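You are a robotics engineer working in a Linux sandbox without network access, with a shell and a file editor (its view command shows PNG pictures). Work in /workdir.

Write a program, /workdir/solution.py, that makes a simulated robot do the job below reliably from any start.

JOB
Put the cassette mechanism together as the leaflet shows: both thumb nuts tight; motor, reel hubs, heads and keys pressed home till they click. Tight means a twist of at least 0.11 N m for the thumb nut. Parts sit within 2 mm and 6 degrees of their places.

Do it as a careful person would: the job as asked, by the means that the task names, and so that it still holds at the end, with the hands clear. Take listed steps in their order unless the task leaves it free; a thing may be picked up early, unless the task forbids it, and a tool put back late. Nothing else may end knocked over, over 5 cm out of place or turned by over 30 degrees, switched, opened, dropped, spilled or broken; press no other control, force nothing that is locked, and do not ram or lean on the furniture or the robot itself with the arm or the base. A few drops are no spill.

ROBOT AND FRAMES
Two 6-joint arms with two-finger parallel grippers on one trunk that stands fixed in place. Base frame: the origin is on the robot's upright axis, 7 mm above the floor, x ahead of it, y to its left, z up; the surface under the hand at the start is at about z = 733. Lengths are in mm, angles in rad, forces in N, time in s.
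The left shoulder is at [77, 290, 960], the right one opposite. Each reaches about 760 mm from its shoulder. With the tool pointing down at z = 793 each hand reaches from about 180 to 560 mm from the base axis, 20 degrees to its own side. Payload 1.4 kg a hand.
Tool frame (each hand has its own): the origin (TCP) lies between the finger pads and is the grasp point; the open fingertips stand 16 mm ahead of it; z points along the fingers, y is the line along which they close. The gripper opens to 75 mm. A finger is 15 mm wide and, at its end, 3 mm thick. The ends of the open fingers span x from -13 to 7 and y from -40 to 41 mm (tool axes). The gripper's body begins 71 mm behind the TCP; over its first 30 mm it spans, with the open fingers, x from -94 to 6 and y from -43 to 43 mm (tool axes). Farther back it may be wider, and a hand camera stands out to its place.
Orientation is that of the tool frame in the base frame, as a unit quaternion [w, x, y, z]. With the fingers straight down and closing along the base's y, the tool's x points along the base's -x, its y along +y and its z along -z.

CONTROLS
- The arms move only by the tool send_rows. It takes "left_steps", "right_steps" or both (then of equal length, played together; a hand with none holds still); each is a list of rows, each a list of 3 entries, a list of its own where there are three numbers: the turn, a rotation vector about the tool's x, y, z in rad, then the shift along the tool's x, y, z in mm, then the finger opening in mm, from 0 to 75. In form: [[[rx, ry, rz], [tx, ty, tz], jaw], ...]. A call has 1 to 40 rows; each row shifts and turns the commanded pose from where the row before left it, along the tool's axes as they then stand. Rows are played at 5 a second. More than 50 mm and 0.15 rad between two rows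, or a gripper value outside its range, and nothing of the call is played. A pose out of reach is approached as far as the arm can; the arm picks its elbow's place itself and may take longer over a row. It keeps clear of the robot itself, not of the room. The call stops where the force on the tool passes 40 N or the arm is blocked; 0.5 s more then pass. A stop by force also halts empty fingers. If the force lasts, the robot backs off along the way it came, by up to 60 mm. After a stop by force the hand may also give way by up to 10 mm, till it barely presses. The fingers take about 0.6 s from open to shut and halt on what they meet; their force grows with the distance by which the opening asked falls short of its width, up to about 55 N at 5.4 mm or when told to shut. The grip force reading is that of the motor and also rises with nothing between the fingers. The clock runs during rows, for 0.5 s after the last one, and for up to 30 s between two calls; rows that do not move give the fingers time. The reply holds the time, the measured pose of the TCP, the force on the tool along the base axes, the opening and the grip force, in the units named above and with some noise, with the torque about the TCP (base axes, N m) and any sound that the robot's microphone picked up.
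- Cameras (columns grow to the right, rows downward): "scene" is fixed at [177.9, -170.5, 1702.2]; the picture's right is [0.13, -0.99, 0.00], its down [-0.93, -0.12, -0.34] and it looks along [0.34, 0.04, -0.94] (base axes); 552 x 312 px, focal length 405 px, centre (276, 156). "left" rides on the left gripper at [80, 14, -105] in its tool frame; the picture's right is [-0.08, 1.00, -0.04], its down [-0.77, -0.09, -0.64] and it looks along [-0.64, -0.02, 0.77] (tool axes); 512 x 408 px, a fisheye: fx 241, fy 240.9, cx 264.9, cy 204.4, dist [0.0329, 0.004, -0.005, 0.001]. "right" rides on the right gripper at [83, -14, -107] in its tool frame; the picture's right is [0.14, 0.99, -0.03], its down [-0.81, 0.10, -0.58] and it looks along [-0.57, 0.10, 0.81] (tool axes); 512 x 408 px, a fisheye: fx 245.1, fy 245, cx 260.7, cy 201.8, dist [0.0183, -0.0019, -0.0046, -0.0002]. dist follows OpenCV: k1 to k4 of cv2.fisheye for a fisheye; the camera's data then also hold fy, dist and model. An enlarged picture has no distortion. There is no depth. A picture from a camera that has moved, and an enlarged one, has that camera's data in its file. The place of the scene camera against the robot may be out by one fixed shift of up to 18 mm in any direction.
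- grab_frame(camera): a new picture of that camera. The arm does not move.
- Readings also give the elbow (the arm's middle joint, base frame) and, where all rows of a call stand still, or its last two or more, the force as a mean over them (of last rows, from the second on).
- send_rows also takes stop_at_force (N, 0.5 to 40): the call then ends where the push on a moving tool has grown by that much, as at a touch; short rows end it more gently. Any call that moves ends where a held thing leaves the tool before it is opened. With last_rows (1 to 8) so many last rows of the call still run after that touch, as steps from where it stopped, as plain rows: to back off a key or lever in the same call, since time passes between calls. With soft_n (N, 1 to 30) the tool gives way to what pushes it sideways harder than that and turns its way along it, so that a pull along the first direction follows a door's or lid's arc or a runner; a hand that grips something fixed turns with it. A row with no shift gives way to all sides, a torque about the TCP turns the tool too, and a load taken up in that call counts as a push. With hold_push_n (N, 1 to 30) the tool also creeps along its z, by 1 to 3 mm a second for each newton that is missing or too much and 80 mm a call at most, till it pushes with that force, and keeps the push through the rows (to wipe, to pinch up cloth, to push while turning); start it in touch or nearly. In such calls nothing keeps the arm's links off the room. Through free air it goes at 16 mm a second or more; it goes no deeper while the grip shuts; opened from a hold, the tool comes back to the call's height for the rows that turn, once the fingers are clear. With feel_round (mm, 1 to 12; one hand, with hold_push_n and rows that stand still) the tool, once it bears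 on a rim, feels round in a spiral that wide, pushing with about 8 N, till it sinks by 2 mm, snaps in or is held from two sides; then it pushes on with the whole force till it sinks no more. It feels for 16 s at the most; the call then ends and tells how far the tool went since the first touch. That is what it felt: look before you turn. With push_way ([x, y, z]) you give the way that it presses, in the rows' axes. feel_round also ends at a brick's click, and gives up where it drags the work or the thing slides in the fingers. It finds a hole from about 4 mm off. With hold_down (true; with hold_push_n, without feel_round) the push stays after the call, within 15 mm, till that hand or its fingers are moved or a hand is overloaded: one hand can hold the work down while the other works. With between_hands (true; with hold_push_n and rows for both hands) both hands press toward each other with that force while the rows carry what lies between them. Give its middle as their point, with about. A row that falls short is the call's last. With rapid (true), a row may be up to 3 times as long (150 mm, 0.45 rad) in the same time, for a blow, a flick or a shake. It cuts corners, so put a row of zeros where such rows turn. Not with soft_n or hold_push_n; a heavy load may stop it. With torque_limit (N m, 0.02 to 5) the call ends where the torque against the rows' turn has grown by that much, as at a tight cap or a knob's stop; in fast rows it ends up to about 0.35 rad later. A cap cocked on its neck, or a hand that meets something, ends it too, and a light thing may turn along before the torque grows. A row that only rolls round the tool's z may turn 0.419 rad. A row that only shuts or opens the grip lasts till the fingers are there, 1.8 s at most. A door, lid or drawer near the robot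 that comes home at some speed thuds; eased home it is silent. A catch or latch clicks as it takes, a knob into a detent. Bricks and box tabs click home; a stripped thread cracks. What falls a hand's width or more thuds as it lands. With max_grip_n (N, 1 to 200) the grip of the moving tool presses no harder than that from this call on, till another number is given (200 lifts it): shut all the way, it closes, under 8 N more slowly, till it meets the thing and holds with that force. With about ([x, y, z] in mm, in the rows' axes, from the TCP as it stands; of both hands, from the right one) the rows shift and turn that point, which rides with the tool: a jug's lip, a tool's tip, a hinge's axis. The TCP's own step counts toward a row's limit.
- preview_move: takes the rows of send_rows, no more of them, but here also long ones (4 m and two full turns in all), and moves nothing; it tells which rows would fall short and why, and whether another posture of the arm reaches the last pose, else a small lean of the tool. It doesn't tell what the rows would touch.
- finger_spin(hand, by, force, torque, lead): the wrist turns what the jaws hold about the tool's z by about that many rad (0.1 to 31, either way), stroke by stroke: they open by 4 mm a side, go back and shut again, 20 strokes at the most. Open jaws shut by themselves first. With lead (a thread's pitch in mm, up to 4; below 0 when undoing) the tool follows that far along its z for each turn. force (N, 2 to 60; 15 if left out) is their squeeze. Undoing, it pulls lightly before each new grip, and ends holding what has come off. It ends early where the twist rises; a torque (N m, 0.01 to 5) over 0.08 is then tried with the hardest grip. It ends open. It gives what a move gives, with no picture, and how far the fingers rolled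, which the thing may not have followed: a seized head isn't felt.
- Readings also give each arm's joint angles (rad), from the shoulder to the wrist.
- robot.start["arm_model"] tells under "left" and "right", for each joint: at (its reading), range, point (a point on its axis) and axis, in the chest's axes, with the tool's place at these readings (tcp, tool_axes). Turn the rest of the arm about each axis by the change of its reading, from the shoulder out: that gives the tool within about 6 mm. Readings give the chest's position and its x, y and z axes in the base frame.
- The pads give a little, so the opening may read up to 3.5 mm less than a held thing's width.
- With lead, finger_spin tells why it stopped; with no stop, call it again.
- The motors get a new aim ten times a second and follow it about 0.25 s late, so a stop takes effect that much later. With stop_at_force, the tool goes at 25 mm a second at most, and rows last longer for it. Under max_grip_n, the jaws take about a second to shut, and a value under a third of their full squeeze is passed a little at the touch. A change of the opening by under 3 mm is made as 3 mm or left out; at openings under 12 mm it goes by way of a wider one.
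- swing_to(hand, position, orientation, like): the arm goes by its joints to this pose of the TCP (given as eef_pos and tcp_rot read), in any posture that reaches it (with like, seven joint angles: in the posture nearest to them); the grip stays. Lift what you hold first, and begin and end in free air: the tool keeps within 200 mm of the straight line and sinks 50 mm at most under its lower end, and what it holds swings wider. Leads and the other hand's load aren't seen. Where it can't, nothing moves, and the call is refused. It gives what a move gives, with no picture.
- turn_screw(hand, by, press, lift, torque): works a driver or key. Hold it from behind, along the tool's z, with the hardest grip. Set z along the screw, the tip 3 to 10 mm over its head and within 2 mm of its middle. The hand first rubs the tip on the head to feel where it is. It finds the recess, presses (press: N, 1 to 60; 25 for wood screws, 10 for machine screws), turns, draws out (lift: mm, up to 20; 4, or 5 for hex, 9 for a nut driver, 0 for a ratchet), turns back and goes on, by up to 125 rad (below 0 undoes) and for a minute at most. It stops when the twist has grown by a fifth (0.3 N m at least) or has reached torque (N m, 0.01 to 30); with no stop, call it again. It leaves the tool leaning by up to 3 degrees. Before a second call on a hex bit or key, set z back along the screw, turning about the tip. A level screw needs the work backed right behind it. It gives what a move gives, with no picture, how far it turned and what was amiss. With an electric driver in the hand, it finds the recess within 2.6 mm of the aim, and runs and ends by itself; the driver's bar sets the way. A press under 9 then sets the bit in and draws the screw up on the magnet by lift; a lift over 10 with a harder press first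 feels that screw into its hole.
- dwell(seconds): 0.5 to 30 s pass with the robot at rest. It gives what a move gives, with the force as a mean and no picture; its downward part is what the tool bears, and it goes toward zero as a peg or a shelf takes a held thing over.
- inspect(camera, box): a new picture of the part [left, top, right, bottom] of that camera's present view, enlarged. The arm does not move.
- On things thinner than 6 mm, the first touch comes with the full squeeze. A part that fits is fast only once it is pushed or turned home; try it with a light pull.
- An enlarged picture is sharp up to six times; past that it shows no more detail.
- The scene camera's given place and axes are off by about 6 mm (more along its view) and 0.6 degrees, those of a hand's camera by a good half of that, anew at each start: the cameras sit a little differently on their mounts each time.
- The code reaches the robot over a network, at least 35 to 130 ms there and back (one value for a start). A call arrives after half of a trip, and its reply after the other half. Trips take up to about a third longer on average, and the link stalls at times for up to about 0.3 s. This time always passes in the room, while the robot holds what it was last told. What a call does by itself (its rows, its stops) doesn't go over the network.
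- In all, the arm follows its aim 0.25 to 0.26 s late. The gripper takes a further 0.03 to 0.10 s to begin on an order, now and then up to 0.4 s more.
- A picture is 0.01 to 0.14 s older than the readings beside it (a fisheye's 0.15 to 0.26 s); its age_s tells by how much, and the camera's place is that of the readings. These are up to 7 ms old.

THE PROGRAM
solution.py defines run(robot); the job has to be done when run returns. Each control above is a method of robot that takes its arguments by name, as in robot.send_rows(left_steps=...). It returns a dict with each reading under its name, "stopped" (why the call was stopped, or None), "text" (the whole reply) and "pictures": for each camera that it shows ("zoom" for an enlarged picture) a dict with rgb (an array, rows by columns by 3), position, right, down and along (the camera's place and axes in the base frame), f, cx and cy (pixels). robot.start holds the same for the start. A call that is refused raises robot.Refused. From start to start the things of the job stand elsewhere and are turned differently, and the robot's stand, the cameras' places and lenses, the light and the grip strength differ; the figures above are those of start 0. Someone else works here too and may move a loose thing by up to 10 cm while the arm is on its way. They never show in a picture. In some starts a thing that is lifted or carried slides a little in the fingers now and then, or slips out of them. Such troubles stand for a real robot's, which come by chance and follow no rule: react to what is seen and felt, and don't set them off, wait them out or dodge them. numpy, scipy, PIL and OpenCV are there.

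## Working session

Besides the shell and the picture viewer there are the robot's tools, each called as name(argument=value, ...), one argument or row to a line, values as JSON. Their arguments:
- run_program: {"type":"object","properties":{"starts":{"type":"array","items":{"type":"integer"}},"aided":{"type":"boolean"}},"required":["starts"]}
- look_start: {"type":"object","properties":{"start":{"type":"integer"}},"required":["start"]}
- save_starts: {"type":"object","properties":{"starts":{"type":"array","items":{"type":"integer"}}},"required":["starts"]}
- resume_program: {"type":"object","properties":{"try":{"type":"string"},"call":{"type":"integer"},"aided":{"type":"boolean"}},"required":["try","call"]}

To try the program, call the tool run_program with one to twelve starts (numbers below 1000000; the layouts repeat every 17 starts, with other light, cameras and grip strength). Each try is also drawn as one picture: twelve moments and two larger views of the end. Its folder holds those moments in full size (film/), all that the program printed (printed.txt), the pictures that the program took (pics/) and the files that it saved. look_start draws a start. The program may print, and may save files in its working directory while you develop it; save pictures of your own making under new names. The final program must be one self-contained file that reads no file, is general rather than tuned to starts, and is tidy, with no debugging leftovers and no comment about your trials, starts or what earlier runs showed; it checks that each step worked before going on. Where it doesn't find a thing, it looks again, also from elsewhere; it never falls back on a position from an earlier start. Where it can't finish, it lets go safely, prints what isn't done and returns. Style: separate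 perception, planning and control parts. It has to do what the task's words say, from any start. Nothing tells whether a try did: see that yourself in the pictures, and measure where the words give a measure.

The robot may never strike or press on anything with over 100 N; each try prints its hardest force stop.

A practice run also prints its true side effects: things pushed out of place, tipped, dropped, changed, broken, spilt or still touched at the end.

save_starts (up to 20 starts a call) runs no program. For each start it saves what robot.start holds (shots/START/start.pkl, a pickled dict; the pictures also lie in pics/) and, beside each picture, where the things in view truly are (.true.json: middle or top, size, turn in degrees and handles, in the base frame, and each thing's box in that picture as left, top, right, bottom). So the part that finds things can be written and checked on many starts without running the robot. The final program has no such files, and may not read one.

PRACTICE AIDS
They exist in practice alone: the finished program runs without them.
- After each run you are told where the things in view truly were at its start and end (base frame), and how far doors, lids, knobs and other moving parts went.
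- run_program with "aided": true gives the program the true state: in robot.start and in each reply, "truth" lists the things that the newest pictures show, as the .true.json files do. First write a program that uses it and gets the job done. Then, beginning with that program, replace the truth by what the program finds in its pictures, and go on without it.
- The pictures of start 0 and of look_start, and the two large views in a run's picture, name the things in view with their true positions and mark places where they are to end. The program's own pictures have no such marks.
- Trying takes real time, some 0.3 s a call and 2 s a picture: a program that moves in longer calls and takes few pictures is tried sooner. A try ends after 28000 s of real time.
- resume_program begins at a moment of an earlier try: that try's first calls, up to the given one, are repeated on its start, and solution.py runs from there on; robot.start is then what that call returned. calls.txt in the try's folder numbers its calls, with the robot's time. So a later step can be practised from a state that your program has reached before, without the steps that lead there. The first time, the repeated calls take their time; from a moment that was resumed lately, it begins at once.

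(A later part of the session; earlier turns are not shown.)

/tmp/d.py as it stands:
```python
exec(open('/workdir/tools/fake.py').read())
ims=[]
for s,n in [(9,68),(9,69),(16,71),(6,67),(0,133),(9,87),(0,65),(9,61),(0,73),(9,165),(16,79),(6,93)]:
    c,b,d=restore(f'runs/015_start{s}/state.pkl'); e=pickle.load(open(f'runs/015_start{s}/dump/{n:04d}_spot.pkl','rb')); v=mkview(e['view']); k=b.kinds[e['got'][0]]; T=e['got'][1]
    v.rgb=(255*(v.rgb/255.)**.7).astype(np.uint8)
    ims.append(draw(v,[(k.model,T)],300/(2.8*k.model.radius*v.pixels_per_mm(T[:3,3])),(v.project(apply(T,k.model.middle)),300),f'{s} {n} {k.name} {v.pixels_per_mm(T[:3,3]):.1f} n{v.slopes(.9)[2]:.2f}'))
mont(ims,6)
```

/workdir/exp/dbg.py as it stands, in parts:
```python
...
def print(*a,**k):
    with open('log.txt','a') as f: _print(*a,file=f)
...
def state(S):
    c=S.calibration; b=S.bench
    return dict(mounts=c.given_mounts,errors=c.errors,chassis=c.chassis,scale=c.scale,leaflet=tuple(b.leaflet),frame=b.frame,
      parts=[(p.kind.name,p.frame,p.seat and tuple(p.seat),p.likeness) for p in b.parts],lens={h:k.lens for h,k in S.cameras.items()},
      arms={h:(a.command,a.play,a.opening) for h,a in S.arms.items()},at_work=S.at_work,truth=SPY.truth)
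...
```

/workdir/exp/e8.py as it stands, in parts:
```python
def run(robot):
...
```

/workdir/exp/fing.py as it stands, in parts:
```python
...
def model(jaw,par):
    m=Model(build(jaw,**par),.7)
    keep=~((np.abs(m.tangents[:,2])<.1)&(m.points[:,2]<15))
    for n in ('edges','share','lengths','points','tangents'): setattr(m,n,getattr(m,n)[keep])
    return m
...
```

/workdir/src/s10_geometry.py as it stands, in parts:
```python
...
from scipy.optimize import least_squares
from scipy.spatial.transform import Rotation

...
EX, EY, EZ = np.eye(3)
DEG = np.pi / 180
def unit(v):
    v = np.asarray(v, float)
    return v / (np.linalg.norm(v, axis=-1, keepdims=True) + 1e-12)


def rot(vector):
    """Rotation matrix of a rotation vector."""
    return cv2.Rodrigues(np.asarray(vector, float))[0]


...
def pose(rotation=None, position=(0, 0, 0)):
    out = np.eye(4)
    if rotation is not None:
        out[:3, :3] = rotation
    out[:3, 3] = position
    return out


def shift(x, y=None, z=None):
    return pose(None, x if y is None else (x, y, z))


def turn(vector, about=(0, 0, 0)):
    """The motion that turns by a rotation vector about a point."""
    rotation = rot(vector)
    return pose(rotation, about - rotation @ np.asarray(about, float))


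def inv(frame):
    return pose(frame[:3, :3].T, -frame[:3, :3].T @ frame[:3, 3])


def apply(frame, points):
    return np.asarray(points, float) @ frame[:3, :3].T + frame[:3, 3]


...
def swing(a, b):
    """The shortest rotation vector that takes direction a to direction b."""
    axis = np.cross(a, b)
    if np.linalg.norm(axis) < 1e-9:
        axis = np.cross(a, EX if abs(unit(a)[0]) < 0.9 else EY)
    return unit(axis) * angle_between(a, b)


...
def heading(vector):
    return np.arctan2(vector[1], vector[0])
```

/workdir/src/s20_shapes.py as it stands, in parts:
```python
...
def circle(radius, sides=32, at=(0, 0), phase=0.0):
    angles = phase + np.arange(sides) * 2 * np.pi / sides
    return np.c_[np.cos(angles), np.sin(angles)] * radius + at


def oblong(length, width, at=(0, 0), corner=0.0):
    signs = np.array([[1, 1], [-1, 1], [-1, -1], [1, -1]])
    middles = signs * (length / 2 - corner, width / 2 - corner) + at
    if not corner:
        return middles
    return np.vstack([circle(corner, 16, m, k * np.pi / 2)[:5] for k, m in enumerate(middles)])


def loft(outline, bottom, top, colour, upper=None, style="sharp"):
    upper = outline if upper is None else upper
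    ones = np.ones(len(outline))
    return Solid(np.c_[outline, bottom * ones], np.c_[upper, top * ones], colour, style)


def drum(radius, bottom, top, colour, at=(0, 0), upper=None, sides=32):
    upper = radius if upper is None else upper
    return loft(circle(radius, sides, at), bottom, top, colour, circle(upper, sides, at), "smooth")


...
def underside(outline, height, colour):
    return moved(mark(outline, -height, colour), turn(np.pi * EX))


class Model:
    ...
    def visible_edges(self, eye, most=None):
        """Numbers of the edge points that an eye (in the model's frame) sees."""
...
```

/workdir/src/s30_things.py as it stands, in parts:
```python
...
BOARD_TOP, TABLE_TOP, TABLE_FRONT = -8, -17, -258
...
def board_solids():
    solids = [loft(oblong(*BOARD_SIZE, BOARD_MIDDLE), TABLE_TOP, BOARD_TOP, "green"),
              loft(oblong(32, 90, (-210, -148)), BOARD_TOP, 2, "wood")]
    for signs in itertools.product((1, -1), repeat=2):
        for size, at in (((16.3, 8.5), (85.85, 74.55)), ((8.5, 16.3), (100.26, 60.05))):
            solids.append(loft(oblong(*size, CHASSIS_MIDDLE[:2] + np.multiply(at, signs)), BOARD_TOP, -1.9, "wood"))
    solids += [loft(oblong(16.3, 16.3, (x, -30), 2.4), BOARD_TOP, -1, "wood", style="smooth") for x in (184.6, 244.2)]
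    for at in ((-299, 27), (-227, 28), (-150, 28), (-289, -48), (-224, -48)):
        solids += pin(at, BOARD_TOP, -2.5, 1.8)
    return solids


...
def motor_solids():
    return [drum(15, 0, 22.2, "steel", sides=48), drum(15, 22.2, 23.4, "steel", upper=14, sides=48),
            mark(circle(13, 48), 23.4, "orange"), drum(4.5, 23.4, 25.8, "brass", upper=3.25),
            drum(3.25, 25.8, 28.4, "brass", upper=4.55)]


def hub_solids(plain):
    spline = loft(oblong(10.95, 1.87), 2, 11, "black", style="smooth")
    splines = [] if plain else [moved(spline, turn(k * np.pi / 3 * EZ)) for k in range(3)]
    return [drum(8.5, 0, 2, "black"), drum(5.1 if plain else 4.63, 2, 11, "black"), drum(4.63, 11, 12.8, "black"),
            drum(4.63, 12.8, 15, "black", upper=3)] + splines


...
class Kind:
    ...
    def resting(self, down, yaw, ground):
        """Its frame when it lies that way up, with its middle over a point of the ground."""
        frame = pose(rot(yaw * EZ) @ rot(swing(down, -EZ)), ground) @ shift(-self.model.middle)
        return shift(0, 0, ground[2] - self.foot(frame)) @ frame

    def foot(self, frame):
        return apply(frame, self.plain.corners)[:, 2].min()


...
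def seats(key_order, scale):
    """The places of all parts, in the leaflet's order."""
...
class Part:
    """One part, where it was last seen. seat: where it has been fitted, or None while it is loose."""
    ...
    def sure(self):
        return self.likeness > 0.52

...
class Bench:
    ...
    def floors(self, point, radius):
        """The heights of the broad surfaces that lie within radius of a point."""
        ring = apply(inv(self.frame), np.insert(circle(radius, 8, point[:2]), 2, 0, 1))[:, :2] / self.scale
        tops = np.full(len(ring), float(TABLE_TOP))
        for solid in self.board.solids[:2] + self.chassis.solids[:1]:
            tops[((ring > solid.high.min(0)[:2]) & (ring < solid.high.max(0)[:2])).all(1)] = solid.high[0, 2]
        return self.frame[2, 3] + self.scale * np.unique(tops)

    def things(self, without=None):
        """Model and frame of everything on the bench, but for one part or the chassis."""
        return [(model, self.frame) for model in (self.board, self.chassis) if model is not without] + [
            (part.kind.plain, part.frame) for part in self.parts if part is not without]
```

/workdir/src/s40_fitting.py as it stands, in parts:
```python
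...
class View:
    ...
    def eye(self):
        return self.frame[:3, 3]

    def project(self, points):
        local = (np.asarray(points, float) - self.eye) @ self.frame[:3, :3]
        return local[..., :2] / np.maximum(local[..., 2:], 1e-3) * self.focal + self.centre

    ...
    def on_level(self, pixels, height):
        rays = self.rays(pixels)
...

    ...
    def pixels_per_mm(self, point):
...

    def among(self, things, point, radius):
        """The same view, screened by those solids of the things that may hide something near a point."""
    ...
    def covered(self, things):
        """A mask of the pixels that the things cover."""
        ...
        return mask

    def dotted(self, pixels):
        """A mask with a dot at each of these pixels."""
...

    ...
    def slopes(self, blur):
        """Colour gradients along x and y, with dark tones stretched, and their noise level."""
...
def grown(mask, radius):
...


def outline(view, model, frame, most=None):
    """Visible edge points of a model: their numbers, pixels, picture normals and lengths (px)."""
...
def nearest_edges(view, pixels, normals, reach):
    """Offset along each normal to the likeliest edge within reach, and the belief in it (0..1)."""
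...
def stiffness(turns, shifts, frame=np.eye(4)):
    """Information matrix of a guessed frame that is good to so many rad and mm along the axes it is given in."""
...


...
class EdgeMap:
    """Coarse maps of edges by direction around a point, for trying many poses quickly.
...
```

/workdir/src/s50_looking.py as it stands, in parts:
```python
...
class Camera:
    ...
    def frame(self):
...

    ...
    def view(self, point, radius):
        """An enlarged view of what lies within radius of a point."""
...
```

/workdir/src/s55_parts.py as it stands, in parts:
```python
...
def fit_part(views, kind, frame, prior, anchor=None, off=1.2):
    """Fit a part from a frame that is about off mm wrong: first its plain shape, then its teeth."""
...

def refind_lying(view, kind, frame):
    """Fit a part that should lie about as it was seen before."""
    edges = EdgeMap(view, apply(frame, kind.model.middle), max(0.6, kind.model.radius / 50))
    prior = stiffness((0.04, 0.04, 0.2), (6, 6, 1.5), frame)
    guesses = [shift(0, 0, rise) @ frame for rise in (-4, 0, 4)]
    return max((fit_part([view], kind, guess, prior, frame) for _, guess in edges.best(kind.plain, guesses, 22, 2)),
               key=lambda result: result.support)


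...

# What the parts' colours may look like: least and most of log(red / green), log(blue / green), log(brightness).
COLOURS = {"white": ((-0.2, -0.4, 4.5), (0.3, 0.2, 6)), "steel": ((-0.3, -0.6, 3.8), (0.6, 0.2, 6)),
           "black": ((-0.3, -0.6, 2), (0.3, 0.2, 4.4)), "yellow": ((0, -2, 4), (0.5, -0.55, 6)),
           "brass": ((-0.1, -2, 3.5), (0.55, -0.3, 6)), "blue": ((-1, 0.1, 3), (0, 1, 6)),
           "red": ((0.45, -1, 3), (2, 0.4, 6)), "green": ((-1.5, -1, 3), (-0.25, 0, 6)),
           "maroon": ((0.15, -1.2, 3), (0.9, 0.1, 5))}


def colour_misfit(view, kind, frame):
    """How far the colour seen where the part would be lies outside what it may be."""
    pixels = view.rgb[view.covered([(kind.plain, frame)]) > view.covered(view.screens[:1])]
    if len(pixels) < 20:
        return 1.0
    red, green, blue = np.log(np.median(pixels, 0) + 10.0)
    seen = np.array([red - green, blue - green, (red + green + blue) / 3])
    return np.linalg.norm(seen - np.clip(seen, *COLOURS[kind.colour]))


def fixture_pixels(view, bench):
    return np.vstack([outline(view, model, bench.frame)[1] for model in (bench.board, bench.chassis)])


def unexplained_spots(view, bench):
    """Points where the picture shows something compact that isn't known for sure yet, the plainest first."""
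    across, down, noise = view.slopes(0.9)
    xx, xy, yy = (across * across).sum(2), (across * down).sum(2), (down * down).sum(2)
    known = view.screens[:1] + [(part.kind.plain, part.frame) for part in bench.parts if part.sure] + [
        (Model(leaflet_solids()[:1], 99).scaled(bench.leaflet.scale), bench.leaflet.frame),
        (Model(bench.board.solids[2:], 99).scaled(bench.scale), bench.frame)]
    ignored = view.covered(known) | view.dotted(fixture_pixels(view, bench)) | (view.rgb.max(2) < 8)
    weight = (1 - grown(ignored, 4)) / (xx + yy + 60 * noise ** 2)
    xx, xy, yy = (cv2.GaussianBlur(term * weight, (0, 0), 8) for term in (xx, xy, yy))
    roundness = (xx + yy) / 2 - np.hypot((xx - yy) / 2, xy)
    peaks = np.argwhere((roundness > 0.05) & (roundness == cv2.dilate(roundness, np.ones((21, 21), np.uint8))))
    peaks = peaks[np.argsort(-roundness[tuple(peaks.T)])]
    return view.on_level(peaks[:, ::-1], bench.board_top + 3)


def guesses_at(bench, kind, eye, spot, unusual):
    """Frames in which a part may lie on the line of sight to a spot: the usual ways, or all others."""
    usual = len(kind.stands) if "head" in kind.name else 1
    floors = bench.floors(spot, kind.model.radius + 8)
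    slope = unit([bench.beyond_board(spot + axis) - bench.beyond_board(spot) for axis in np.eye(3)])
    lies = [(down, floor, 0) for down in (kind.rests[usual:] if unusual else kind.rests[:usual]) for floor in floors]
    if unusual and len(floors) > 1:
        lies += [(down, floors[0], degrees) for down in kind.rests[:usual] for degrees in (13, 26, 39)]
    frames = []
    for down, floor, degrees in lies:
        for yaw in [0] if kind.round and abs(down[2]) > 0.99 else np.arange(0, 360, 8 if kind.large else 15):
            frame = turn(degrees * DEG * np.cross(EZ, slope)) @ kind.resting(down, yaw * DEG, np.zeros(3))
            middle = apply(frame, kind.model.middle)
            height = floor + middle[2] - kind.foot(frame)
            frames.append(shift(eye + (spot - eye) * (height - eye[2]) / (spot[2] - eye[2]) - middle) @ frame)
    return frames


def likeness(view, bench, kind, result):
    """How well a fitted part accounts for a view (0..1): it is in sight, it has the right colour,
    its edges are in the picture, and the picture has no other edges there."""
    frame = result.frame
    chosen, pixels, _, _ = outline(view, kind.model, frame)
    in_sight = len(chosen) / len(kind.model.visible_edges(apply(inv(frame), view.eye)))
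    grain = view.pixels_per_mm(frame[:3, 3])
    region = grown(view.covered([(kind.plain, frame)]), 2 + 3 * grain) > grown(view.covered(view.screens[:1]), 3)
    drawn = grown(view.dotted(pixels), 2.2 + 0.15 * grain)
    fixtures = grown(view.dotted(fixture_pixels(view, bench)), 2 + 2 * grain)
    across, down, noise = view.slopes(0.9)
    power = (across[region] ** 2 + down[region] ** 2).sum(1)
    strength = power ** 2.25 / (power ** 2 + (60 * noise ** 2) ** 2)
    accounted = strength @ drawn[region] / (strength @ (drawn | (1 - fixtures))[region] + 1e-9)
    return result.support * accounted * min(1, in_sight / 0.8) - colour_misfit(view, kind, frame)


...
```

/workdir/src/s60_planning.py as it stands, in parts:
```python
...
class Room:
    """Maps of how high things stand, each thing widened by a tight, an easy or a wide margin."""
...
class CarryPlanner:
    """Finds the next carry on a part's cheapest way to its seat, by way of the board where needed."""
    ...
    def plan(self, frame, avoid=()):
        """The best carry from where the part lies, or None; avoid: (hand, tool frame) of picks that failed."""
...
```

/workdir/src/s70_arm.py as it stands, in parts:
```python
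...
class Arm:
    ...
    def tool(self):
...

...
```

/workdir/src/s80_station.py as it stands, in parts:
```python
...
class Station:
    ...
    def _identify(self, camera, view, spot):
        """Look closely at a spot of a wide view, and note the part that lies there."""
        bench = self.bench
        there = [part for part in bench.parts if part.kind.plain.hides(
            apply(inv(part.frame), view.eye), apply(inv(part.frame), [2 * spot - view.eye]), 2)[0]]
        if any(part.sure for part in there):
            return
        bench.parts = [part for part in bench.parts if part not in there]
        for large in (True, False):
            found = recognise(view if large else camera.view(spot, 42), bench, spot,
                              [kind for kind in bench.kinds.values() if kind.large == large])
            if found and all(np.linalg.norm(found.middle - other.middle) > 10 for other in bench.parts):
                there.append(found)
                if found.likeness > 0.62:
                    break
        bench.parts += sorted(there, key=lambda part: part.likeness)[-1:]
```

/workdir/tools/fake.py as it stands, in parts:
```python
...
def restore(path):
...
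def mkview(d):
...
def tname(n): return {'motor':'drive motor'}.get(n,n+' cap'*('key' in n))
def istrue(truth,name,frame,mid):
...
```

View /tmp/m.png

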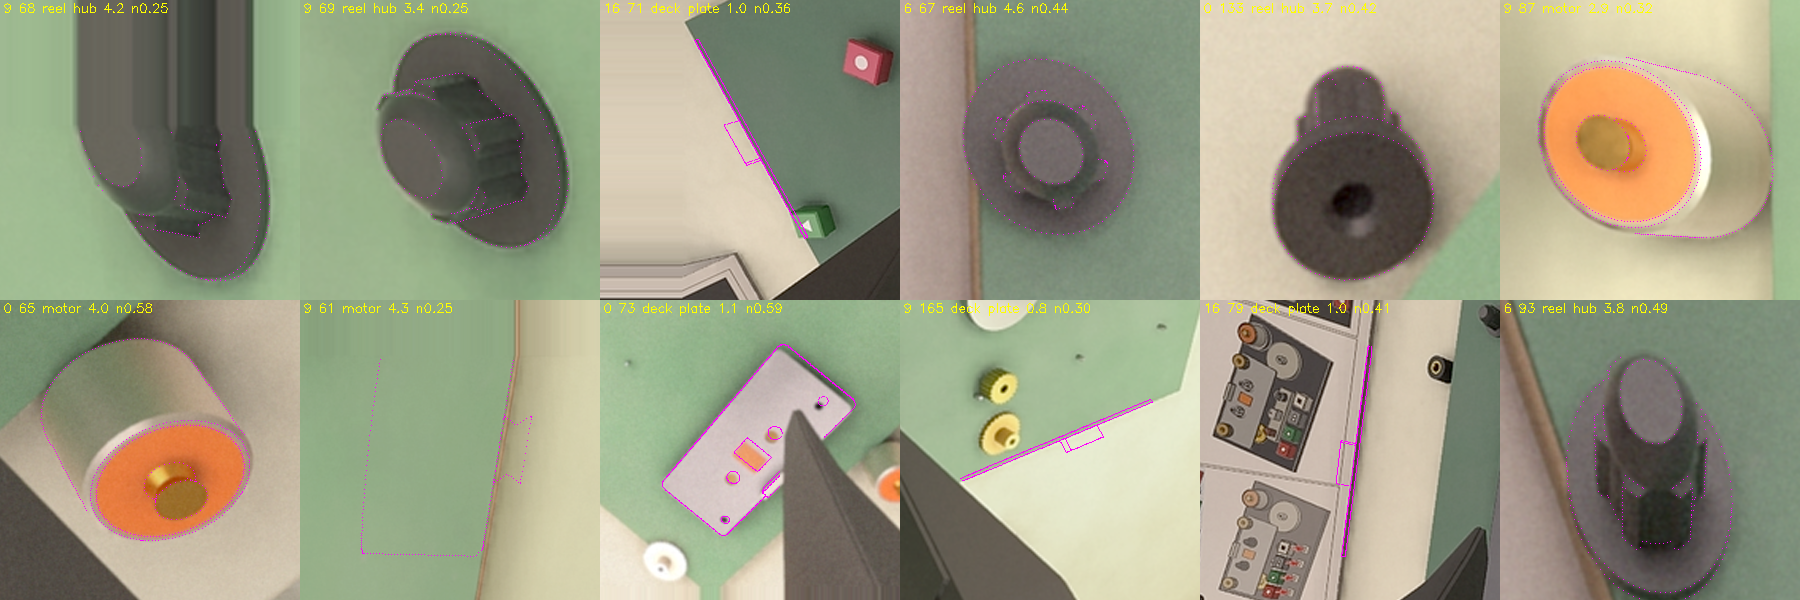

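```bash
cd /workdir && cat > /tmp/e.py <<'E'
exec(open('/workdir/tools/fake.py').read())
from scipy.spatial import cKDTree
R=[]; last=None
for f,g,ok in pickle.load(open('/tmp/rows.pkl','rb')):
    if f!=last: c,b,d=restore(f); b.parts=[]; last=f
    e=pickle.load(open(g,'rb')); view=mkview(e['view']).among(b.things(),e['spot'],45); kind=b.kinds[e['got'][0]]; frame=e['got'][1]
    chosen,pixels,normals,lengths=outline(view,kind.model,frame)
    in_sight=len(chosen)/len(kind.model.visible_edges(apply(inv(frame),view.eye)))
    grain=view.pixels_per_mm(frame[:3,3])
    shape=view.covered([(kind.plain,frame)])
    region=grown(shape,2+3*grain)>grown(view.covered(view.screens[:1]),3)
    fixtures=grown(view.dotted(fixture_pixels(view,b)),2+2*grain)
    off,bel=nearest_edges(view,pixels,normals,2); ij=tuple(pixels.round().astype(int).T[::-1])
    w=lengths*(1-.7*fixtures[ij]); ag=bel*np.exp(-.5*(off/1.2)**2)
    sup=w@ag/w.sum()
    ev=np.linalg.eigvalsh((normals.T*w*ag)@normals); iso=ev[0]/ev.sum()
    rim=(grown(1-shape,1+.9*grain))[ij]>0
    suprim=(w*rim)@ag/(w@rim+1e-9)
    across,down,noise=view.slopes(0.9)
    power=(across[region]**2+down[region]**2).sum(1)
    drawn=grown(view.dotted(pixels),2.2+.15*grain); keep=(drawn|(1-fixtures))[region]; dr=drawn[region]
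    acc=[]
    for st in (power**2.25/(power**2+(60*noise**2)**2),power,power**1.5,power**2): acc.append(st@dr/(st@keep))
    # oriented
    P=np.argwhere(region)[:,::-1]; top=power>0.04*np.percentile(power,98); P=P[top]; gx,gy=across[region][top],down[region][top]; pw=power[top]
    dist,idx=cKDTree(pixels).query(P,3); n=normals[idx]
    sq=((gx[:,None]*n[...,:1]+gy[:,None]*n[...,1:])**2).sum(2)/pw[:,None]
    m=(np.clip((3.2+.15*grain-dist)/1.5,0,1)*np.clip((sq-.5)/.3,0,1)).max(1); fx=1-.85*fixtures[region][top]
    acc+= [(pw**q*fx)@m/((pw**q)@fx) for q in (1,1.5)]
    R.append((ok,kind.name,g[9:-9].replace('/dump/',' '),sup,suprim,iso,in_sight,colour_misfit(view,kind,frame),dr.mean(),*acc))
pickle.dump(R,open('/tmp/R.pkl','wb'))
E
python3 /tmp/e.py; cat > /tmp/f.py <<'E'
import pickle,numpy as np
np.set_printoptions(precision=2,suppress=True,linewidth=170)
R=pickle.load(open('/tmp/R.pkl','rb')); ok=np.array([r[0] for r in R]); X=np.array([r[3:] for r in R])
sup,rim,iso,ins,col,ch=X[:,:6].T
for nm,S in (('sup',sup),('rim',rim),('both',(sup+rim)/2)):
  for k in range(6):
    s=S*X[:,6+k]*np.minimum(1,ins/.8)*np.minimum(1,iso/.25)-col
    print(nm,k,'auc %.3f'%(s[ok,None]>s[~ok]).mean(),np.percentile(s[ok],[3,10,25,50]),np.percentile(s[~ok],[50,90,97,100]))
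s=(sup+rim)/2*X[:,11]*np.minimum(1,ins/.8)*np.minimum(1,iso/.25)-col
for i in [i for i in np.argsort(s) if ok[i]][:14]+[i for i in np.argsort(-s) if not ok[i]][:12]: print(R[i][:3],round(s[i],2),X[i])
E
python3 /tmp/f.py
```

```text
sup 0 auc 0.975 [0.4  0.53 0.59 0.64] [0.19 0.49 0.57 0.6 ]
sup 1 auc 0.976 [0.46 0.55 0.7  0.78] [0.21 0.5  0.66 0.77]
sup 2 auc 0.978 [0.45 0.61 0.72 0.8 ] [0.21 0.48 0.71 0.75]
sup 3 auc 0.977 [0.41 0.62 0.73 0.81] [0.21 0.48 0.71 0.73]
sup 4 auc 0.982 [0.45 0.53 0.68 0.77] [0.13 0.41 0.63 0.76]
sup 5 auc 0.982 [0.4  0.59 0.69 0.79] [0.14 0.4  0.67 0.73]
rim 0 auc 0.961 [0.43 0.53 0.59 0.65] [0.2  0.54 0.6  0.64]
rim 1 auc 0.966 [0.47 0.59 0.68 0.76] [0.22 0.58 0.66 0.83]
rim 2 auc 0.968 [0.41 0.62 0.7  0.78] [0.23 0.56 0.7  0.81]
rim 3 auc 0.969 [0.37 0.65 0.71 0.79] [0.22 0.55 0.72 0.75]
rim 4 auc 0.977 [0.47 0.55 0.66 0.75] [0.15 0.44 0.62 0.82]
rim 5 auc 0.978 [0.4  0.59 0.68 0.76] [0.15 0.43 0.66 0.79]
both 0 auc 0.973 [0.41 0.54 0.59 0.65] [0.19 0.51 0.58 0.6 ]
both 1 auc 0.973 [0.48 0.57 0.69 0.77] [0.22 0.52 0.66 0.8 ]
both 2 auc 0.976 [0.42 0.62 0.72 0.79] [0.22 0.52 0.7  0.78]
both 3 auc 0.975 [0.4  0.64 0.73 0.79] [0.22 0.52 0.72 0.73]
both 4 auc 0.979 [0.48 0.55 0.67 0.76] [0.14 0.42 0.62 0.79]
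both 5 auc 0.981 [0.41 0.59 0.7  0.77] [0.14 0.42 0.66 0.76]
(True, 'deck plate', 'start6 0057') 0.27 [0.8  0.81 0.19 0.67 0.   0.21 0.61 0.63 0.62 0.62 0.55 0.53]
(True, 'motor', 'start9 0087') 0.38 [0.76 0.72 0.42 0.92 0.   0.3  0.7  0.66 0.53 0.35 0.65 0.51]
(True, 'play head', 'start16 0091') 0.4 [0.54 0.45 0.45 1.   0.   0.3  0.69 0.77 0.84 0.88 0.74 0.8 ]
(True, 'motor', 'start0 0065') 0.41 [0.72 0.71 0.47 0.94 0.   0.23 0.73 0.65 0.58 0.47 0.65 0.57]
(True, 'deck plate', 'start0 0073') 0.41 [0.78 0.89 0.34 0.89 0.   0.31 0.75 0.68 0.62 0.56 0.58 0.5 ]
(True, 'motor', 'start0 0102') 0.42 [0.79 0.71 0.48 0.97 0.   0.21 0.73 0.65 0.56 0.43 0.66 0.56]
(True, 'motor', 'start9 0131') 0.43 [0.59 0.67 0.46 1.   0.04 0.31 0.73 0.8  0.85 0.88 0.73 0.74]
(True, 'reel hub', 'start6 0067') 0.55 [0.65 0.79 0.46 1.   0.   0.32 0.63 0.69 0.8  0.86 0.67 0.76]
(True, 'reel hub', 'start16 0111') 0.55 [0.76 0.78 0.45 1.   0.   0.36 0.62 0.7  0.76 0.8  0.67 0.71]
(True, 'deck plate', 'start9 0088') 0.56 [0.88 0.91 0.25 0.56 0.   0.22 0.66 0.86 0.92 0.96 0.84 0.91]
(True, 'reel hub', 'start9 0068') 0.56 [0.8  0.87 0.33 0.57 0.   0.34 0.66 0.89 0.95 0.96 0.91 0.94]
(True, 'reel hub', 'start6 0093') 0.57 [0.71 0.68 0.34 1.   0.   0.39 0.68 0.77 0.86 0.92 0.74 0.83]
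(True, 'thumb nut', 'start6 0056') 0.59 [0.72 0.71 0.22 1.   0.   0.5  0.86 0.93 0.97 0.99 0.87 0.92]
(True, 'erase head', 'start0 0060') 0.59 [0.75 0.72 0.44 1.   0.   0.35 0.71 0.77 0.86 0.92 0.73 0.81]
(False, 'reel gear', 'start16 0063') 0.76 [0.9  0.97 0.46 1.   0.   0.16 0.64 0.86 0.84 0.78 0.84 0.81]
(False, 'play head', 'start15 0097') 0.67 [0.81 0.79 0.4  1.   0.07 0.28 0.77 0.9  0.97 0.99 0.87 0.92]
(False, 'play head', 'start15 0093') 0.67 [0.81 0.79 0.41 1.   0.06 0.3  0.76 0.9  0.96 0.98 0.85 0.91]
(False, 'play head', 'start0 0130') 0.65 [0.77 0.76 0.43 0.92 0.   0.27 0.78 0.83 0.91 0.94 0.8  0.85]
(False, 'reel gear', 'start0 0113') 0.65 [0.79 0.82 0.45 1.   0.   0.26 0.73 0.83 0.83 0.81 0.81 0.8 ]
(False, 'reel gear', 'start16 0098') 0.5 [0.73 0.74 0.41 1.   0.   0.22 0.71 0.75 0.74 0.71 0.69 0.68]
(False, 'cam gear', 'start9 0126') 0.45 [0.77 0.8  0.28 1.   0.   0.34 0.58 0.68 0.64 0.57 0.62 0.57]
(False, 'play head', 'start9 0064') 0.43 [0.54 0.63 0.41 0.89 0.   0.41 0.76 0.88 0.89 0.89 0.7  0.73]
(False, 'erase head', 'start16 0104') 0.42 [0.5  0.54 0.26 1.   0.   0.38 0.85 0.96 0.96 0.96 0.81 0.8 ]
(False, 'play head', 'start9 0063') 0.41 [0.53 0.52 0.4  0.89 0.   0.43 0.78 0.9  0.91 0.91 0.76 0.78]
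(False, 'flywheel', 'start16 0064') 0.41 [0.84 0.91 0.38 1.   0.   0.16 0.65 0.64 0.51 0.37 0.61 0.46]
(False, 'deck plate', 'start6 0060') 0.38 [0.55 0.55 0.45 0.89 0.   0.24 0.66 0.77 0.8  0.82 0.67 0.69]
```

```bash
cd /workdir && sed -i 's/for s,n in \[.*\]:$/for s,n in [(16,63),(15,97),(0,130),(0,113),(16,98),(9,126),(9,64),(16,104),(16,64),(16,91),(6,57),(0,102)]:/' /tmp/d.py && python3 /tmp/d.py
```

```text
(no output)
```

View /tmp/m.png

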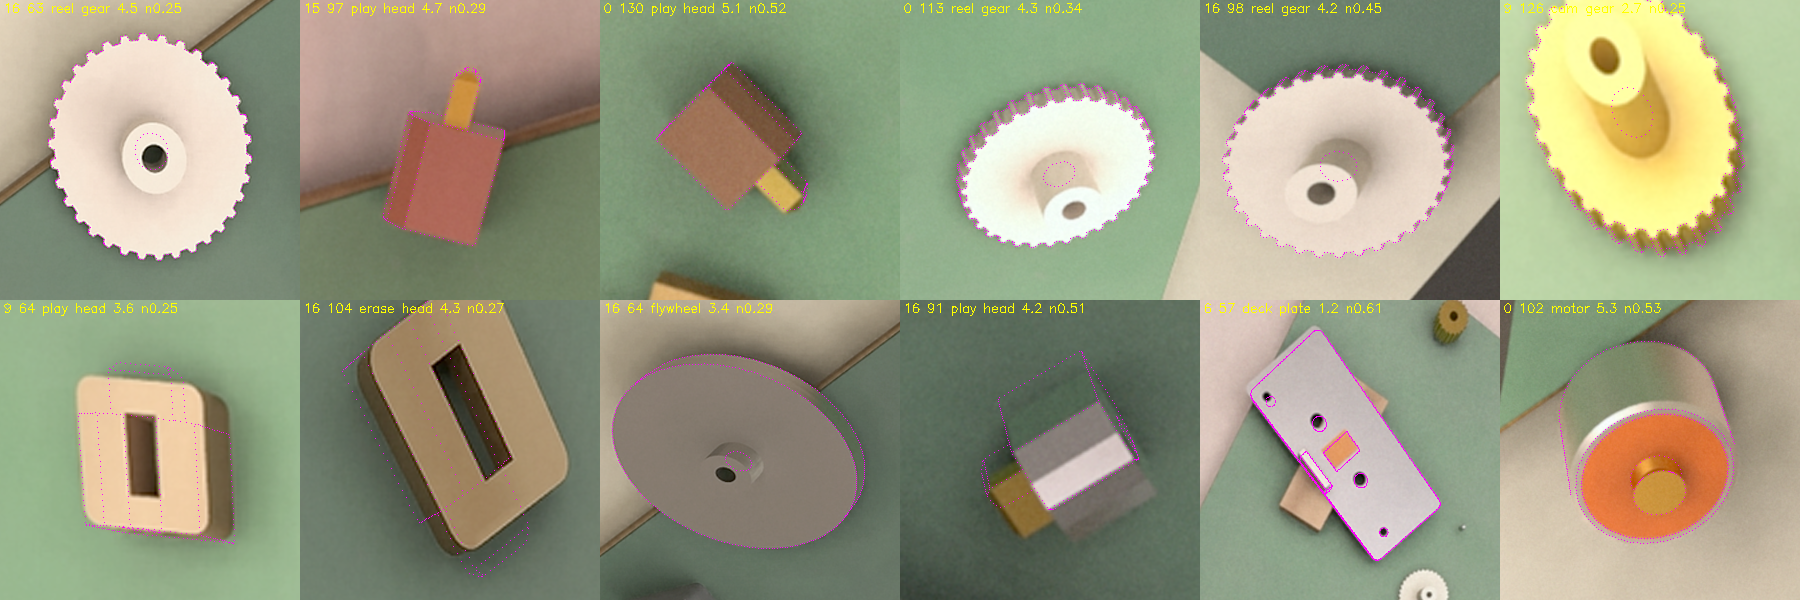

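```bash
cd /workdir && python3 - <<'E'
p='src/s55_parts.py'; s=open(p).read()
i=s.index('def likeness(')
s=s[:i]+'''def likeness(view, fixtures, kind, frame):
    """How well a part there accounts for a view (0..1): it is in sight, it has the right colour, its
    edges are in the picture, and the picture has no others there. Edges on the fixtures' mask count less."""
    chosen, pixels, normals, lengths = outline(view, kind.model, frame)
    grain = view.pixels_per_mm(frame[:3, 3])
    region = grown(view.covered([(kind.plain, frame)]), 2 + 3 * grain) > grown(view.covered(view.screens[:1]), 3)
    if len(chosen) < 20 or not region.any():
        return 0.0
    in_sight = len(chosen) / len(kind.model.visible_edges(apply(inv(frame), view.eye)))
    offsets, belief = nearest_edges(view, pixels, normals, 2)
    lengths *= 1 - 0.7 * fixtures[tuple(pixels.round().astype(int).T[::-1])]
    found = lengths * belief * np.exp(-0.5 * (offsets / 1.2) ** 2) / lengths.sum()
    support = min(found.sum(), 4 * np.linalg.eigvalsh((normals.T * found) @ normals)[0])

    across, down = (slope[region] for slope in view.slopes(0.9)[:2])
    power = (across ** 2 + down ** 2).sum(1)
    strong = power > 0.04 * np.percentile(power, 98)
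    distance, nearest = cKDTree(pixels).query(np.argwhere(region)[strong, ::-1], 3)
    square = ((across[strong, None] * normals[nearest, :1] + down[strong, None] * normals[nearest, 1:]) ** 2).sum(2)
    matched = np.clip((3.2 + 0.15 * grain - distance) / 1.5, 0, 1) * np.clip((square / power[strong, None] - 0.5) / 0.3, 0, 1)
    accounted = np.average(matched.max(1), weights=(power * (1 - 0.85 * fixtures[region]))[strong])
    return support * accounted * min(1, in_sight / 0.8) - colour_misfit(view, kind, frame) + LEEWAY.get(kind.name, 0)


def recognise(view, bench, spot, kinds):
    """The part of one of these kinds that the view most likely shows at a spot, or None."""
    view = view.among(bench.things(sure=True), spot, 45)
    fixtures = fixture_mask(view, bench, 2 + 2 * view.pixels_per_mm(spot))
    kinds = [kind for kind in kinds if colour_near(view, kind, spot)]
    maps, best = {}, Part(None, None, 0.42)
    for unusual in (False, True):
        guesses = []
        for kind in kinds:
            cell = 2.2 if kind.large else 1.0
            edges = maps[cell] = maps.get(cell) or EdgeMap(view, spot, cell)
            span = min(int(0.9 * kind.model.radius + 5), 30)
            guesses += [(score - colour_misfit(view, kind, frame), kind, frame)
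                        for score, frame in edges.best(kind.plain, guesses_at(bench, kind, view.eye, spot, unusual), span, 4)]
        for _, kind, frame in sorted(guesses, key=lambda guess: -guess[0])[:7]:
            tilt = 0.15 if unusual else 0.03
            frame = fit_part([view], kind, frame, stiffness((tilt, tilt, 0.2), (6, 6, 2), frame), off=2).frame
            part = Part(kind, frame, likeness(view, fixtures, kind, frame) - 0.08 * (frame[2, 2] < -0.7))
            best = max(best, part, key=lambda part: part.likeness)
        if best.likeness > 0.7:
            break
    return best if best.kind else None


'''
s=s.replace('''def fixture_pixels(view, bench):
    return np.vstack([outline(view, model, bench.frame)[1] for model in (bench.board, bench.chassis)])
''','''def fixture_mask(view, bench, width):
    """The edges of the board and the chassis in a view."""
    return grown(view.dotted(np.vstack([outline(view, model, bench.frame)[1] for model in (bench.board, bench.chassis)])), width)
''')
s=s.replace("view.dotted(fixture_pixels(view, bench))","fixture_mask(view, bench, 0)")
i=s.index("# What the parts' colours"); j=s.index('def fixture_mask')
s=s[:i]+'''# What the parts' colours may look like: least and most of log(red / green), log(blue / green), log(brightness).
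COLOURS = {"white": ((-0.2, -0.4, 4.5), (0.25, 0.2, 6)), "steel": ((-0.25, -0.5, 3.8), (0.25, 0.2, 6)),
           "black": ((-0.3, -0.6, 2), (0.3, 0.2, 4.6)), "yellow": ((-0.05, -2, 4), (0.5, -0.5, 6)),
           "brass": ((-0.1, -2, 3.5), (0.55, -0.3, 6)), "blue": ((-1, 0.1, 3), (0, 1, 6)),
           "red": ((0.45, -1, 3), (2, 0.4, 6)), "green": ((-1.5, -1, 3), (-0.25, 0, 6)),
           "maroon": ((0.22, -1.2, 3), (0.9, 0.1, 5.1)), "can": ((-0.2, -1.5, 3.8), (1.1, 0.1, 6))}
LEEWAY = {"motor": 0.15, "reel hub": 0.1}  # for what mirrors, or has faint edges


def hues(pixels):
    red, green, blue = np.log(pixels + 10.0).T
    return np.stack([red - green, blue - green, (red + green + blue) / 3], -1)


def colour_misfit(view, kind, frame):
    """How far the colour seen where the part would be lies outside what it may be."""
    pixels = view.rgb[view.covered([(kind.plain, frame)]) > view.covered(view.screens[:1])][::3]
    if len(pixels) < 8:
        return 1.0
    seen = hues(np.median(pixels, 0))
    return np.linalg.norm(seen - np.clip(seen, *COLOURS[kind.colour]))


def colour_near(view, kind, spot):
    """Whether the kind's colour shows at all around a spot."""
    around = np.stack(np.meshgrid(*[np.arange(-16, 17.0)] * 2), -1) * view.pixels_per_mm(spot) + view.project(spot)
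    seen = hues(cv2.remap(view.rgb, around.astype(np.float32), None, cv2.INTER_LINEAR).reshape(-1, 3))
    return (np.abs(seen - np.clip(seen, *COLOURS[kind.colour])).max(1) < 0.05).sum() > 15


'''+s[j:]
s=s.replace("for degrees in (13, 26, 39)]","for degrees in np.array([13, 26, 39]) * min(1, 22 / kind.model.radius)]").replace("lies += [(down, floors[0], degrees) for down in kind.rests[:usual] for","lies += [(down, floors[0], degrees) for down in kind.rests[:usual]\n                 for")
open(p,'w').write(s)
p='src/s10_geometry.py'; s=open(p).read()
s=s.replace("from scipy.spatial.transform","from scipy.spatial import cKDTree\nfrom scipy.spatial.transform"); open(p,'w').write(s)
p='src/s30_things.py'; s=open(p).read()
s=s.replace("self.likeness > 0.52","self.likeness > 0.57")
s=s.replace('[drum(15, 0, 22.2, "steel", sides=48), drum(15, 22.2, 23.4, "steel",','[drum(15, 0, 22.2, "can", sides=48), drum(15, 22.2, 23.4, "can",')
s=s.replace('''def things(self, without=None):''','''def things(self, without=None, sure=False):''').replace("for part in self.parts if part is not without]","for part in self.parts if part is not without and part.sure >= sure]")
s=s.replace('''drum(4.63, 12.8, 15, "black", upper=3)] + splines''','''drum(4.63, 12.8, 15, "black", upper=3), underside(circle(2.2, 24), 0, "hole")] + splines''')
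s=s.replace('''    solids += [loft(oblong(16.3, 16.3, (x, -30), 2.4), BOARD_TOP, -1, "wood", style="smooth") for x in (184.6, 244.2)]
''','''    for at in ((184.6, -30), (244.2, -30)):
        solids += [loft(oblong(16.3, 16.3, at, 2.4), BOARD_TOP, -1, "wood", style="smooth")]
''')
open(p,'w').write(s)
p='src/s80_station.py'; s=open(p).read()
s=s.replace("found.likeness > 0.62","found.likeness > 0.7").replace("> 10 for other in bench.parts):","> 10 for other in bench.parts if other.sure):"); open(p,'w').write(s)
E
cat > /tmp/a.py <<'E'
exec(open('/workdir/tools/fake.py').read())
import cProfile
def main():
  for s in sys.argv[1:]:
    c,b,d=restore(f'runs/015_start{s}/state.pkl'); b.parts=[]; tr=d['truth']; good=[]; tt=time.time()
    for f in sorted(glob.glob(f'runs/015_start{s}/dump/*spot.pkl'))[:36]:
        e=pickle.load(open(f,'rb')); v=mkview(e['view']); sp=e['spot']
        near=min((np.linalg.norm(v.on_level(v.project(t['centre']),sp[2])-sp),n,t['tilt']) for n,L in tr.items() for t in L if 'board' not in n)
        K=[k for k in b.kinds.values() if k.large==(e['kinds']==['deck plate'])]
        p=recognise(v,b,sp,K); n=p and p.kind.name
        ok=p and (istrue(tr,n,p.frame,p.middle) is not None or 'key' in n and tname(n) not in tr)
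        if ok and p.likeness>.62: good.append(round(p.likeness*100))
        elif p or near[0]<20 and len(K)>1: print(s,f[-13:-9],f'{near[1]}/{near[2]}' if near[0]<22 else '-','|',ok,n,p and round(p.likeness,2),p and round(p.frame[2,2],1),flush=True)
    print(s,good,time.time()-tt)
cProfile.run('main()',f'/tmp/prof{sys.argv[1]}')
E
(python3 /tmp/a.py 0 9 15 > /tmp/o1.txt &  python3 /tmp/a.py 6 16 3 > /tmp/o2.txt; wait); cat /tmp/o1.txt /tmp/o2.txt; python3 -c "
import pstats; pstats.Stats('/tmp/prof0').sort_stats('cumtime').print_stats(22)" | tail -25 | cut -c1-130
```

```text
0 0060 erase head/90 | True erase head 0.55 -0.0
0 0065 drive motor/21 | True motor 0.62 0.9
0 0068 play head/90 | None None None None
0 0069 play head/90 | None None None None
0 0074 - | False motor 0.55 -0.1
0 0081 erase head/90 | True erase head 0.58 0.0
0 0085 reel hub/106 | None None None None
0 0098 play head/90 | None None None None
0 [69, 77, 70, 72, 86, 67, 66, 88, 91, 80, 64, 65, 65, 66, 66] 82.60570406913757
9 0061 reel hub/0 | None None None None
9 0083 idler gear/0 | None None None None
9 0088 deck plate/0 | True deck plate 0.51 1.0
9 0089 deck plate/0 | None None None None
9 0095 - | True deck plate 0.52 1.0
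9 [82, 92, 79, 87, 89, 79, 82, 62, 84, 87, 77, 84, 64, 67, 81, 89] 61.216022968292236
15 0089 pinch roller/0 | None None None None
15 0090 reel hub/106 | None None None None
15 [90, 72, 93, 78, 66, 84, 76, 82, 91, 63, 89, 77, 66, 81, 87, 85, 85, 86, 85, 84, 68, 67, 69] 59.314088344573975
6 0056 thumb nut/0 | True thumb nut 0.56 1.0
6 0067 reel hub/0 | True reel hub 0.54 1.0
6 0069 erase head/90 | True erase head 0.51 0.0
6 0073 reel hub/0 | True reel hub 0.62 1.0
6 0074 play head/180 | True play head 0.48 -1.0
6 0076 play head/180 | True play head 0.48 -1.0
6 0077 play head/180 | True play head 0.48 -1.0
6 [84, 63, 91, 79, 76, 73, 77, 77, 74, 78, 75, 63, 85, 81] 68.9502604007721
16 0059 - | True deck plate 0.55 1.0
16 0091 play head/90 | True play head 0.5 -0.1
16 0105 erase head/90 | True erase head 0.46 0.0
16 [86, 95, 87, 88, 78, 77, 88, 73, 85, 80, 73, 78, 92, 70, 75, 75, 71] 39.49737787246704
3 [81, 64, 82, 80, 82, 78, 80, 70, 96, 90, 72, 80, 80, 83, 87, 68] 27.46033525466919
   ncalls  tottime  percall  cumtime  percall filename:lineno(function)
        1    0.000    0.000  204.760  204.760 {built-in method builtins.exec}
        1    0.001    0.001  204.760  204.760 <string>:1(<module>)
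        1    0.027    0.027  204.759  204.759 /tmp/a.py:3(main)
      108    0.210    0.002  201.642    1.867 /workdir/src/s55_parts.py:136(recognise)
   696458    0.521    0.000  109.329    0.000 {built-in method builtins.sorted}
     1608    0.009    0.000  108.924    0.068 /workdir/src/s40_fitting.py:231(best)
    90221    0.540    0.000  108.787    0.001 /workdir/src/s40_fitting.py:232(<genexpr>)
    88613   17.193    0.000  108.247    0.001 /workdir/src/s40_fitting.py:213(place)
    99779    7.095    0.000   84.439    0.001 /workdir/src/s40_fitting.py:116(outline)
   257686   18.906    0.000   41.046    0.000 /workdir/src/s20_shapes.py:116(hides)
   100956    5.018    0.000   33.883    0.000 /workdir/src/s20_shapes.py:127(visible_edges)
     1608    1.870    0.001   32.127    0.020 /workdir/src/s55_parts.py:93(guesses_at)
    99779    6.037    0.000   31.324    0.000 /workdir/src/s40_fitting.py:80(screened)
     1193    0.031    0.000   28.708    0.024 /workdir/src/s55_parts.py:6(fit_part)
     3138    1.813    0.001   28.420    0.009 /workdir/src/s40_fitting.py:162(fit)
     9757    0.634    0.000   22.160    0.002 /workdir/src/s40_fitting.py:147(edge_equations)
    88613    1.433    0.000   19.623    0.000 /workdir/src/s30_things.py:157(resting)
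   516281   19.082    0.000   19.082    0.000 {method 'reduceat' of 'numpy.ufunc' objects}
     1193    2.887    0.002   17.134    0.014 /workdir/src/s55_parts.py:112(likeness)
    88613    0.624    0.000   13.427    0.000 /workdir/src/s10_geometry.py:74(swing)
  2116980   11.925    0.000   11.925    0.000 {method 'reduce' of 'numpy.ufunc' objects}
```

```bash
cd /workdir && python3 - <<'E'
p='src/s55_parts.py'; s=open(p).read()
s=s.replace('"can": ((-0.2, -1.5, 3.8), (1.1, 0.1, 6))}','"can": ((-0.2, -1.5, 3.8), (1.1, 0.1, 6)),\n           "orange": ((0.25, -2, 4), (1.2, -0.3, 6))}')
s=s.replace('''    """Whether the kind's colour shows at all around a spot."""''','''    """Whether the kind's colour, or that of the large plate's label, shows at all around a spot."""''')
s=s.replace("return (np.abs(seen - np.clip(seen, *COLOURS[kind.colour])).max(1) < 0.05).sum() > 15",'return (np.abs(seen - np.clip(seen, *COLOURS["orange" if kind.large else kind.colour])).max(1) < 0.05).sum() > 15')
s=s.replace("span = min(int(0.9 * kind.model.radius + 5), 30)","span = int((min(0.9 * kind.model.radius, 24) + 5) / cell)").replace("frame), off=2).frame","frame), off=2.5 * cell).frame")
i=s.index("    frames = []\n    for down, floor, degrees in lies:"); j=s.index("def likeness(")
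s=s[:i]+'''    frames = []
    for down, floor, degrees in lies:
        lean, rest = turn(degrees * DEG * np.cross(EZ, slope)), kind.resting(down, 0, np.zeros(3))
        for yaw in [0] if kind.round and abs(down[2]) > 0.99 else np.arange(0, 360, 5 if kind.large else 15):
            frame = lean @ turn(yaw * DEG * EZ) @ rest
            middle = apply(frame, kind.model.middle)
            height = floor + middle[2] - kind.foot(frame)
            frames.append(shift(eye + (spot - eye) * (height - eye[2]) / (spot[2] - eye[2]) - middle) @ frame)
    return frames


'''+s[j:]
i=s.index("def refind_lying("); j=s.index("# What the parts' colours")
s=s[:i]+'''def untwisted(kind, result, frame):
    """The fit of a round part, turned about its axis to head like an earlier frame."""
    if kind.round:
        result = result._replace(frame=pose(rot(swing(frame[:3, 2], result.frame[:3, 2])) @ frame[:3, :3], result.frame[:3, 3]))
    return result


def refind_lying(view, kind, frame):
    """Fit a part that should lie about as it was seen before."""
    edges = EdgeMap(view, apply(frame, kind.model.middle), max(0.6, kind.model.radius / 50))
    prior = stiffness((0.04, 0.04, 0.2), (6, 6, 3), frame)
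    guesses = [shift(0, 0, rise) @ frame for rise in (-8, -4, 0, 4)]
    return untwisted(kind, max((fit_part([view], kind, guess, prior, frame) for _, guess in edges.best(kind.plain, guesses, 22, 2)),
                               key=lambda result: result.support), frame)


def refind_held(view, kind, frame, tool):
    """Fit a part in the fingers, between whose pads it may have slid or turned."""
    prior = stiffness((0.05, 0.1, 0.05), (2, 0.7, 2), inv(tool) @ frame)
    results = [fit_part([view], kind, frame, prior)]
    if results[0].support < 0.7:
        edges = EdgeMap(view, apply(frame, kind.model.middle), max(0.6, kind.model.radius / 50), level=False)
        guesses = [shift(depth * unit(frame[:3, 3] - view.eye)) @ turn(degrees * DEG * tool[:3, 1], apply(tool, (0, 0, 12))) @ frame
                   for degrees in range(-24, 25, 6) for depth in (-5, 0, 5)]
        results += [fit_part([view], kind, guess, prior, frame) for _, guess in edges.best(kind.plain, guesses, 16, 3)]
    return untwisted(kind, max(results, key=lambda result: result.support), frame)


'''+s[j:]
open(p,'w').write(s)
E
cat > /tmp/g.py <<'E'
exec(open('/workdir/tools/fake.py').read())
for f in sorted(glob.glob(sys.argv[1]+'/state.pkl')):
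    c,b,d=restore(f); print(f,b.frame[:3,3],round(heading(b.frame[:3,0])/DEG))
    b.parts=[p for p in b.parts if istrue(d['truth'],p.kind.name,p.frame,p.middle) is not None or p.likeness>.6 and 'key' in p.kind.name]
    for seat in seats(d['order'],b.scale):
        P=[p for p in b.parts if p.kind.name==seat.kind and not p.seat]; sf=b.frame@shift(seat.place)
        if not P: b.parts.append(Part(b.kinds[seat.kind],sf,1)); b.parts[-1].seat=seat; print('  ',seat.kind,'unknown'); continue
        p=P[0]; out=f'{seat.kind:12s} {p.middle.round()} t{np.arccos(p.frame[2,2])/DEG:.0f}: '; t=time.time()
        for k in range(4):
            r=CarryPlanner(Room(b,c,p),p.kind,sf).plan(p.frame)
            if r is None: out+='NONE'; break
            T=p.frame@r.grasp; out+=f'{r.hand[0]} w{r.width:.0f}+{r.opening-r.width:.0f} tilt{np.arccos(-T[2,2])/DEG:.0f} c{r.cost:.1f} '
            if r.goal is None: out+=f'seat tilt{np.arccos(-r.grasp[2,2])/DEG:.0f}'; break
            down=max(p.kind.stands,key=lambda a:-r.goal[2,:3]@a); F=turn(swing(r.goal[:3,:3]@down,-EZ),apply(r.goal,p.kind.model.middle))@r.goal; p.frame=shift(0,0,b.board_top-p.kind.foot(F))@F; out+=f'-> {p.middle.round()} {down} | '
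        if '->' in out or 'NONE' in out or 'head' in out or r.cost>9: print('  ',out,f'{time.time()-t:.1f}s')
        p.frame=sf; p.seat=seat
E
python3 /tmp/g.py 'runs/015_*'
```

```text
runs/015_start0/state.pkl [554.79 -89.11 747.07] -89
   deck plate   [415. 103. 756.] t3: r w4+10 tilt13 c11.1 -> [ 504. -376.  744.] [-0. -0. -1.] | r w24+10 tilt20 c3.3 seat tilt20 0.1s
   reel hub     [ 660. -119.  736.] t106: NONE 0.1s
   erase head   [ 589. -224.  746.] t90: NONE 1.1s
   play head unknown
runs/015_start15/state.pkl [462.5   28.59 760.01] -82
   deck plate   [305. 221. 763.] t1: l w5+10 tilt1 c9.7 -> [312. 144. 757.] [-0. -0. -1.] | r w5+10 tilt20 c2.1 seat tilt20 0.1s
   reel hub     [ 609. -252.  750.] t107: NONE 0.2s
   erase head   [ 558. -326.  759.] t90: NONE 1.1s
   play head    [571.   5. 750.] t89: r w14+4 tilt31 c30.5 -> [ 520. -256.  758.] [-0. -1. -0.] | r w17+10 tilt50 c20.2 -> [312. 144. 760.] [1. 0. 0.] | l w11+10 tilt30 c7.7 seat tilt60 3.3s
runs/015_start16/state.pkl [552.21  53.14 745.95] -51
   erase head   [ 638. -147.  744.] t90: NONE 1.2s
   play head    [332. 181. 745.] t90: NONE 1.7s
   pinch roller [694.  42. 735.] t0: NONE 0.2s
   play key     [748. -79. 746.] t0: NONE 2.2s
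   record key   [ 726. -204.  747.] t0: r w20+10 tilt50 c11.5 -> [360.  64. 745.] [-0. -0. -1.] | l w20+10 tilt10 c1.3 seat tilt10 4.4s
runs/015_start3/state.pkl [ 392.2  -147.4   744.77] -103
   erase head   [ 194. -489.  736.] t90: NONE 1.2s
   play head    [ 213. -190.  745.] t90: NONE 2.1s
   pinch roller [ 176. -142.  735.] t90: NONE 0.2s
   stop key unknown
   wind key     [ 399. -307.  745.] t0: r w20+10 tilt0 c8.2 -> [ 344. -424.  744.] [-0. -0. -1.] | r w19+10 tilt0 c1.1 seat tilt0 3.3s
runs/015_start6/state.pkl [517.04  26.35 762.58] -77
   motor unknown
   erase head   [598. -43. 760.] t90: NONE 1.3s
   play head    [ 650. -334.  758.] t180: NONE 1.7s
runs/015_start9/state.pkl [419.25 112.37 749.71] -83
   erase head   [ 348. -284.  741.] t90: NONE 1.5s
   play head    [288. -86. 751.] t89: NONE 2.5s
   record key   [235. -69. 747.] t31: r w19+10 tilt9 c10.0 -> [288. -24. 749.] [-0. -0. -1.] | l w19+10 tilt0 c1.1 seat tilt0 5.2s
```

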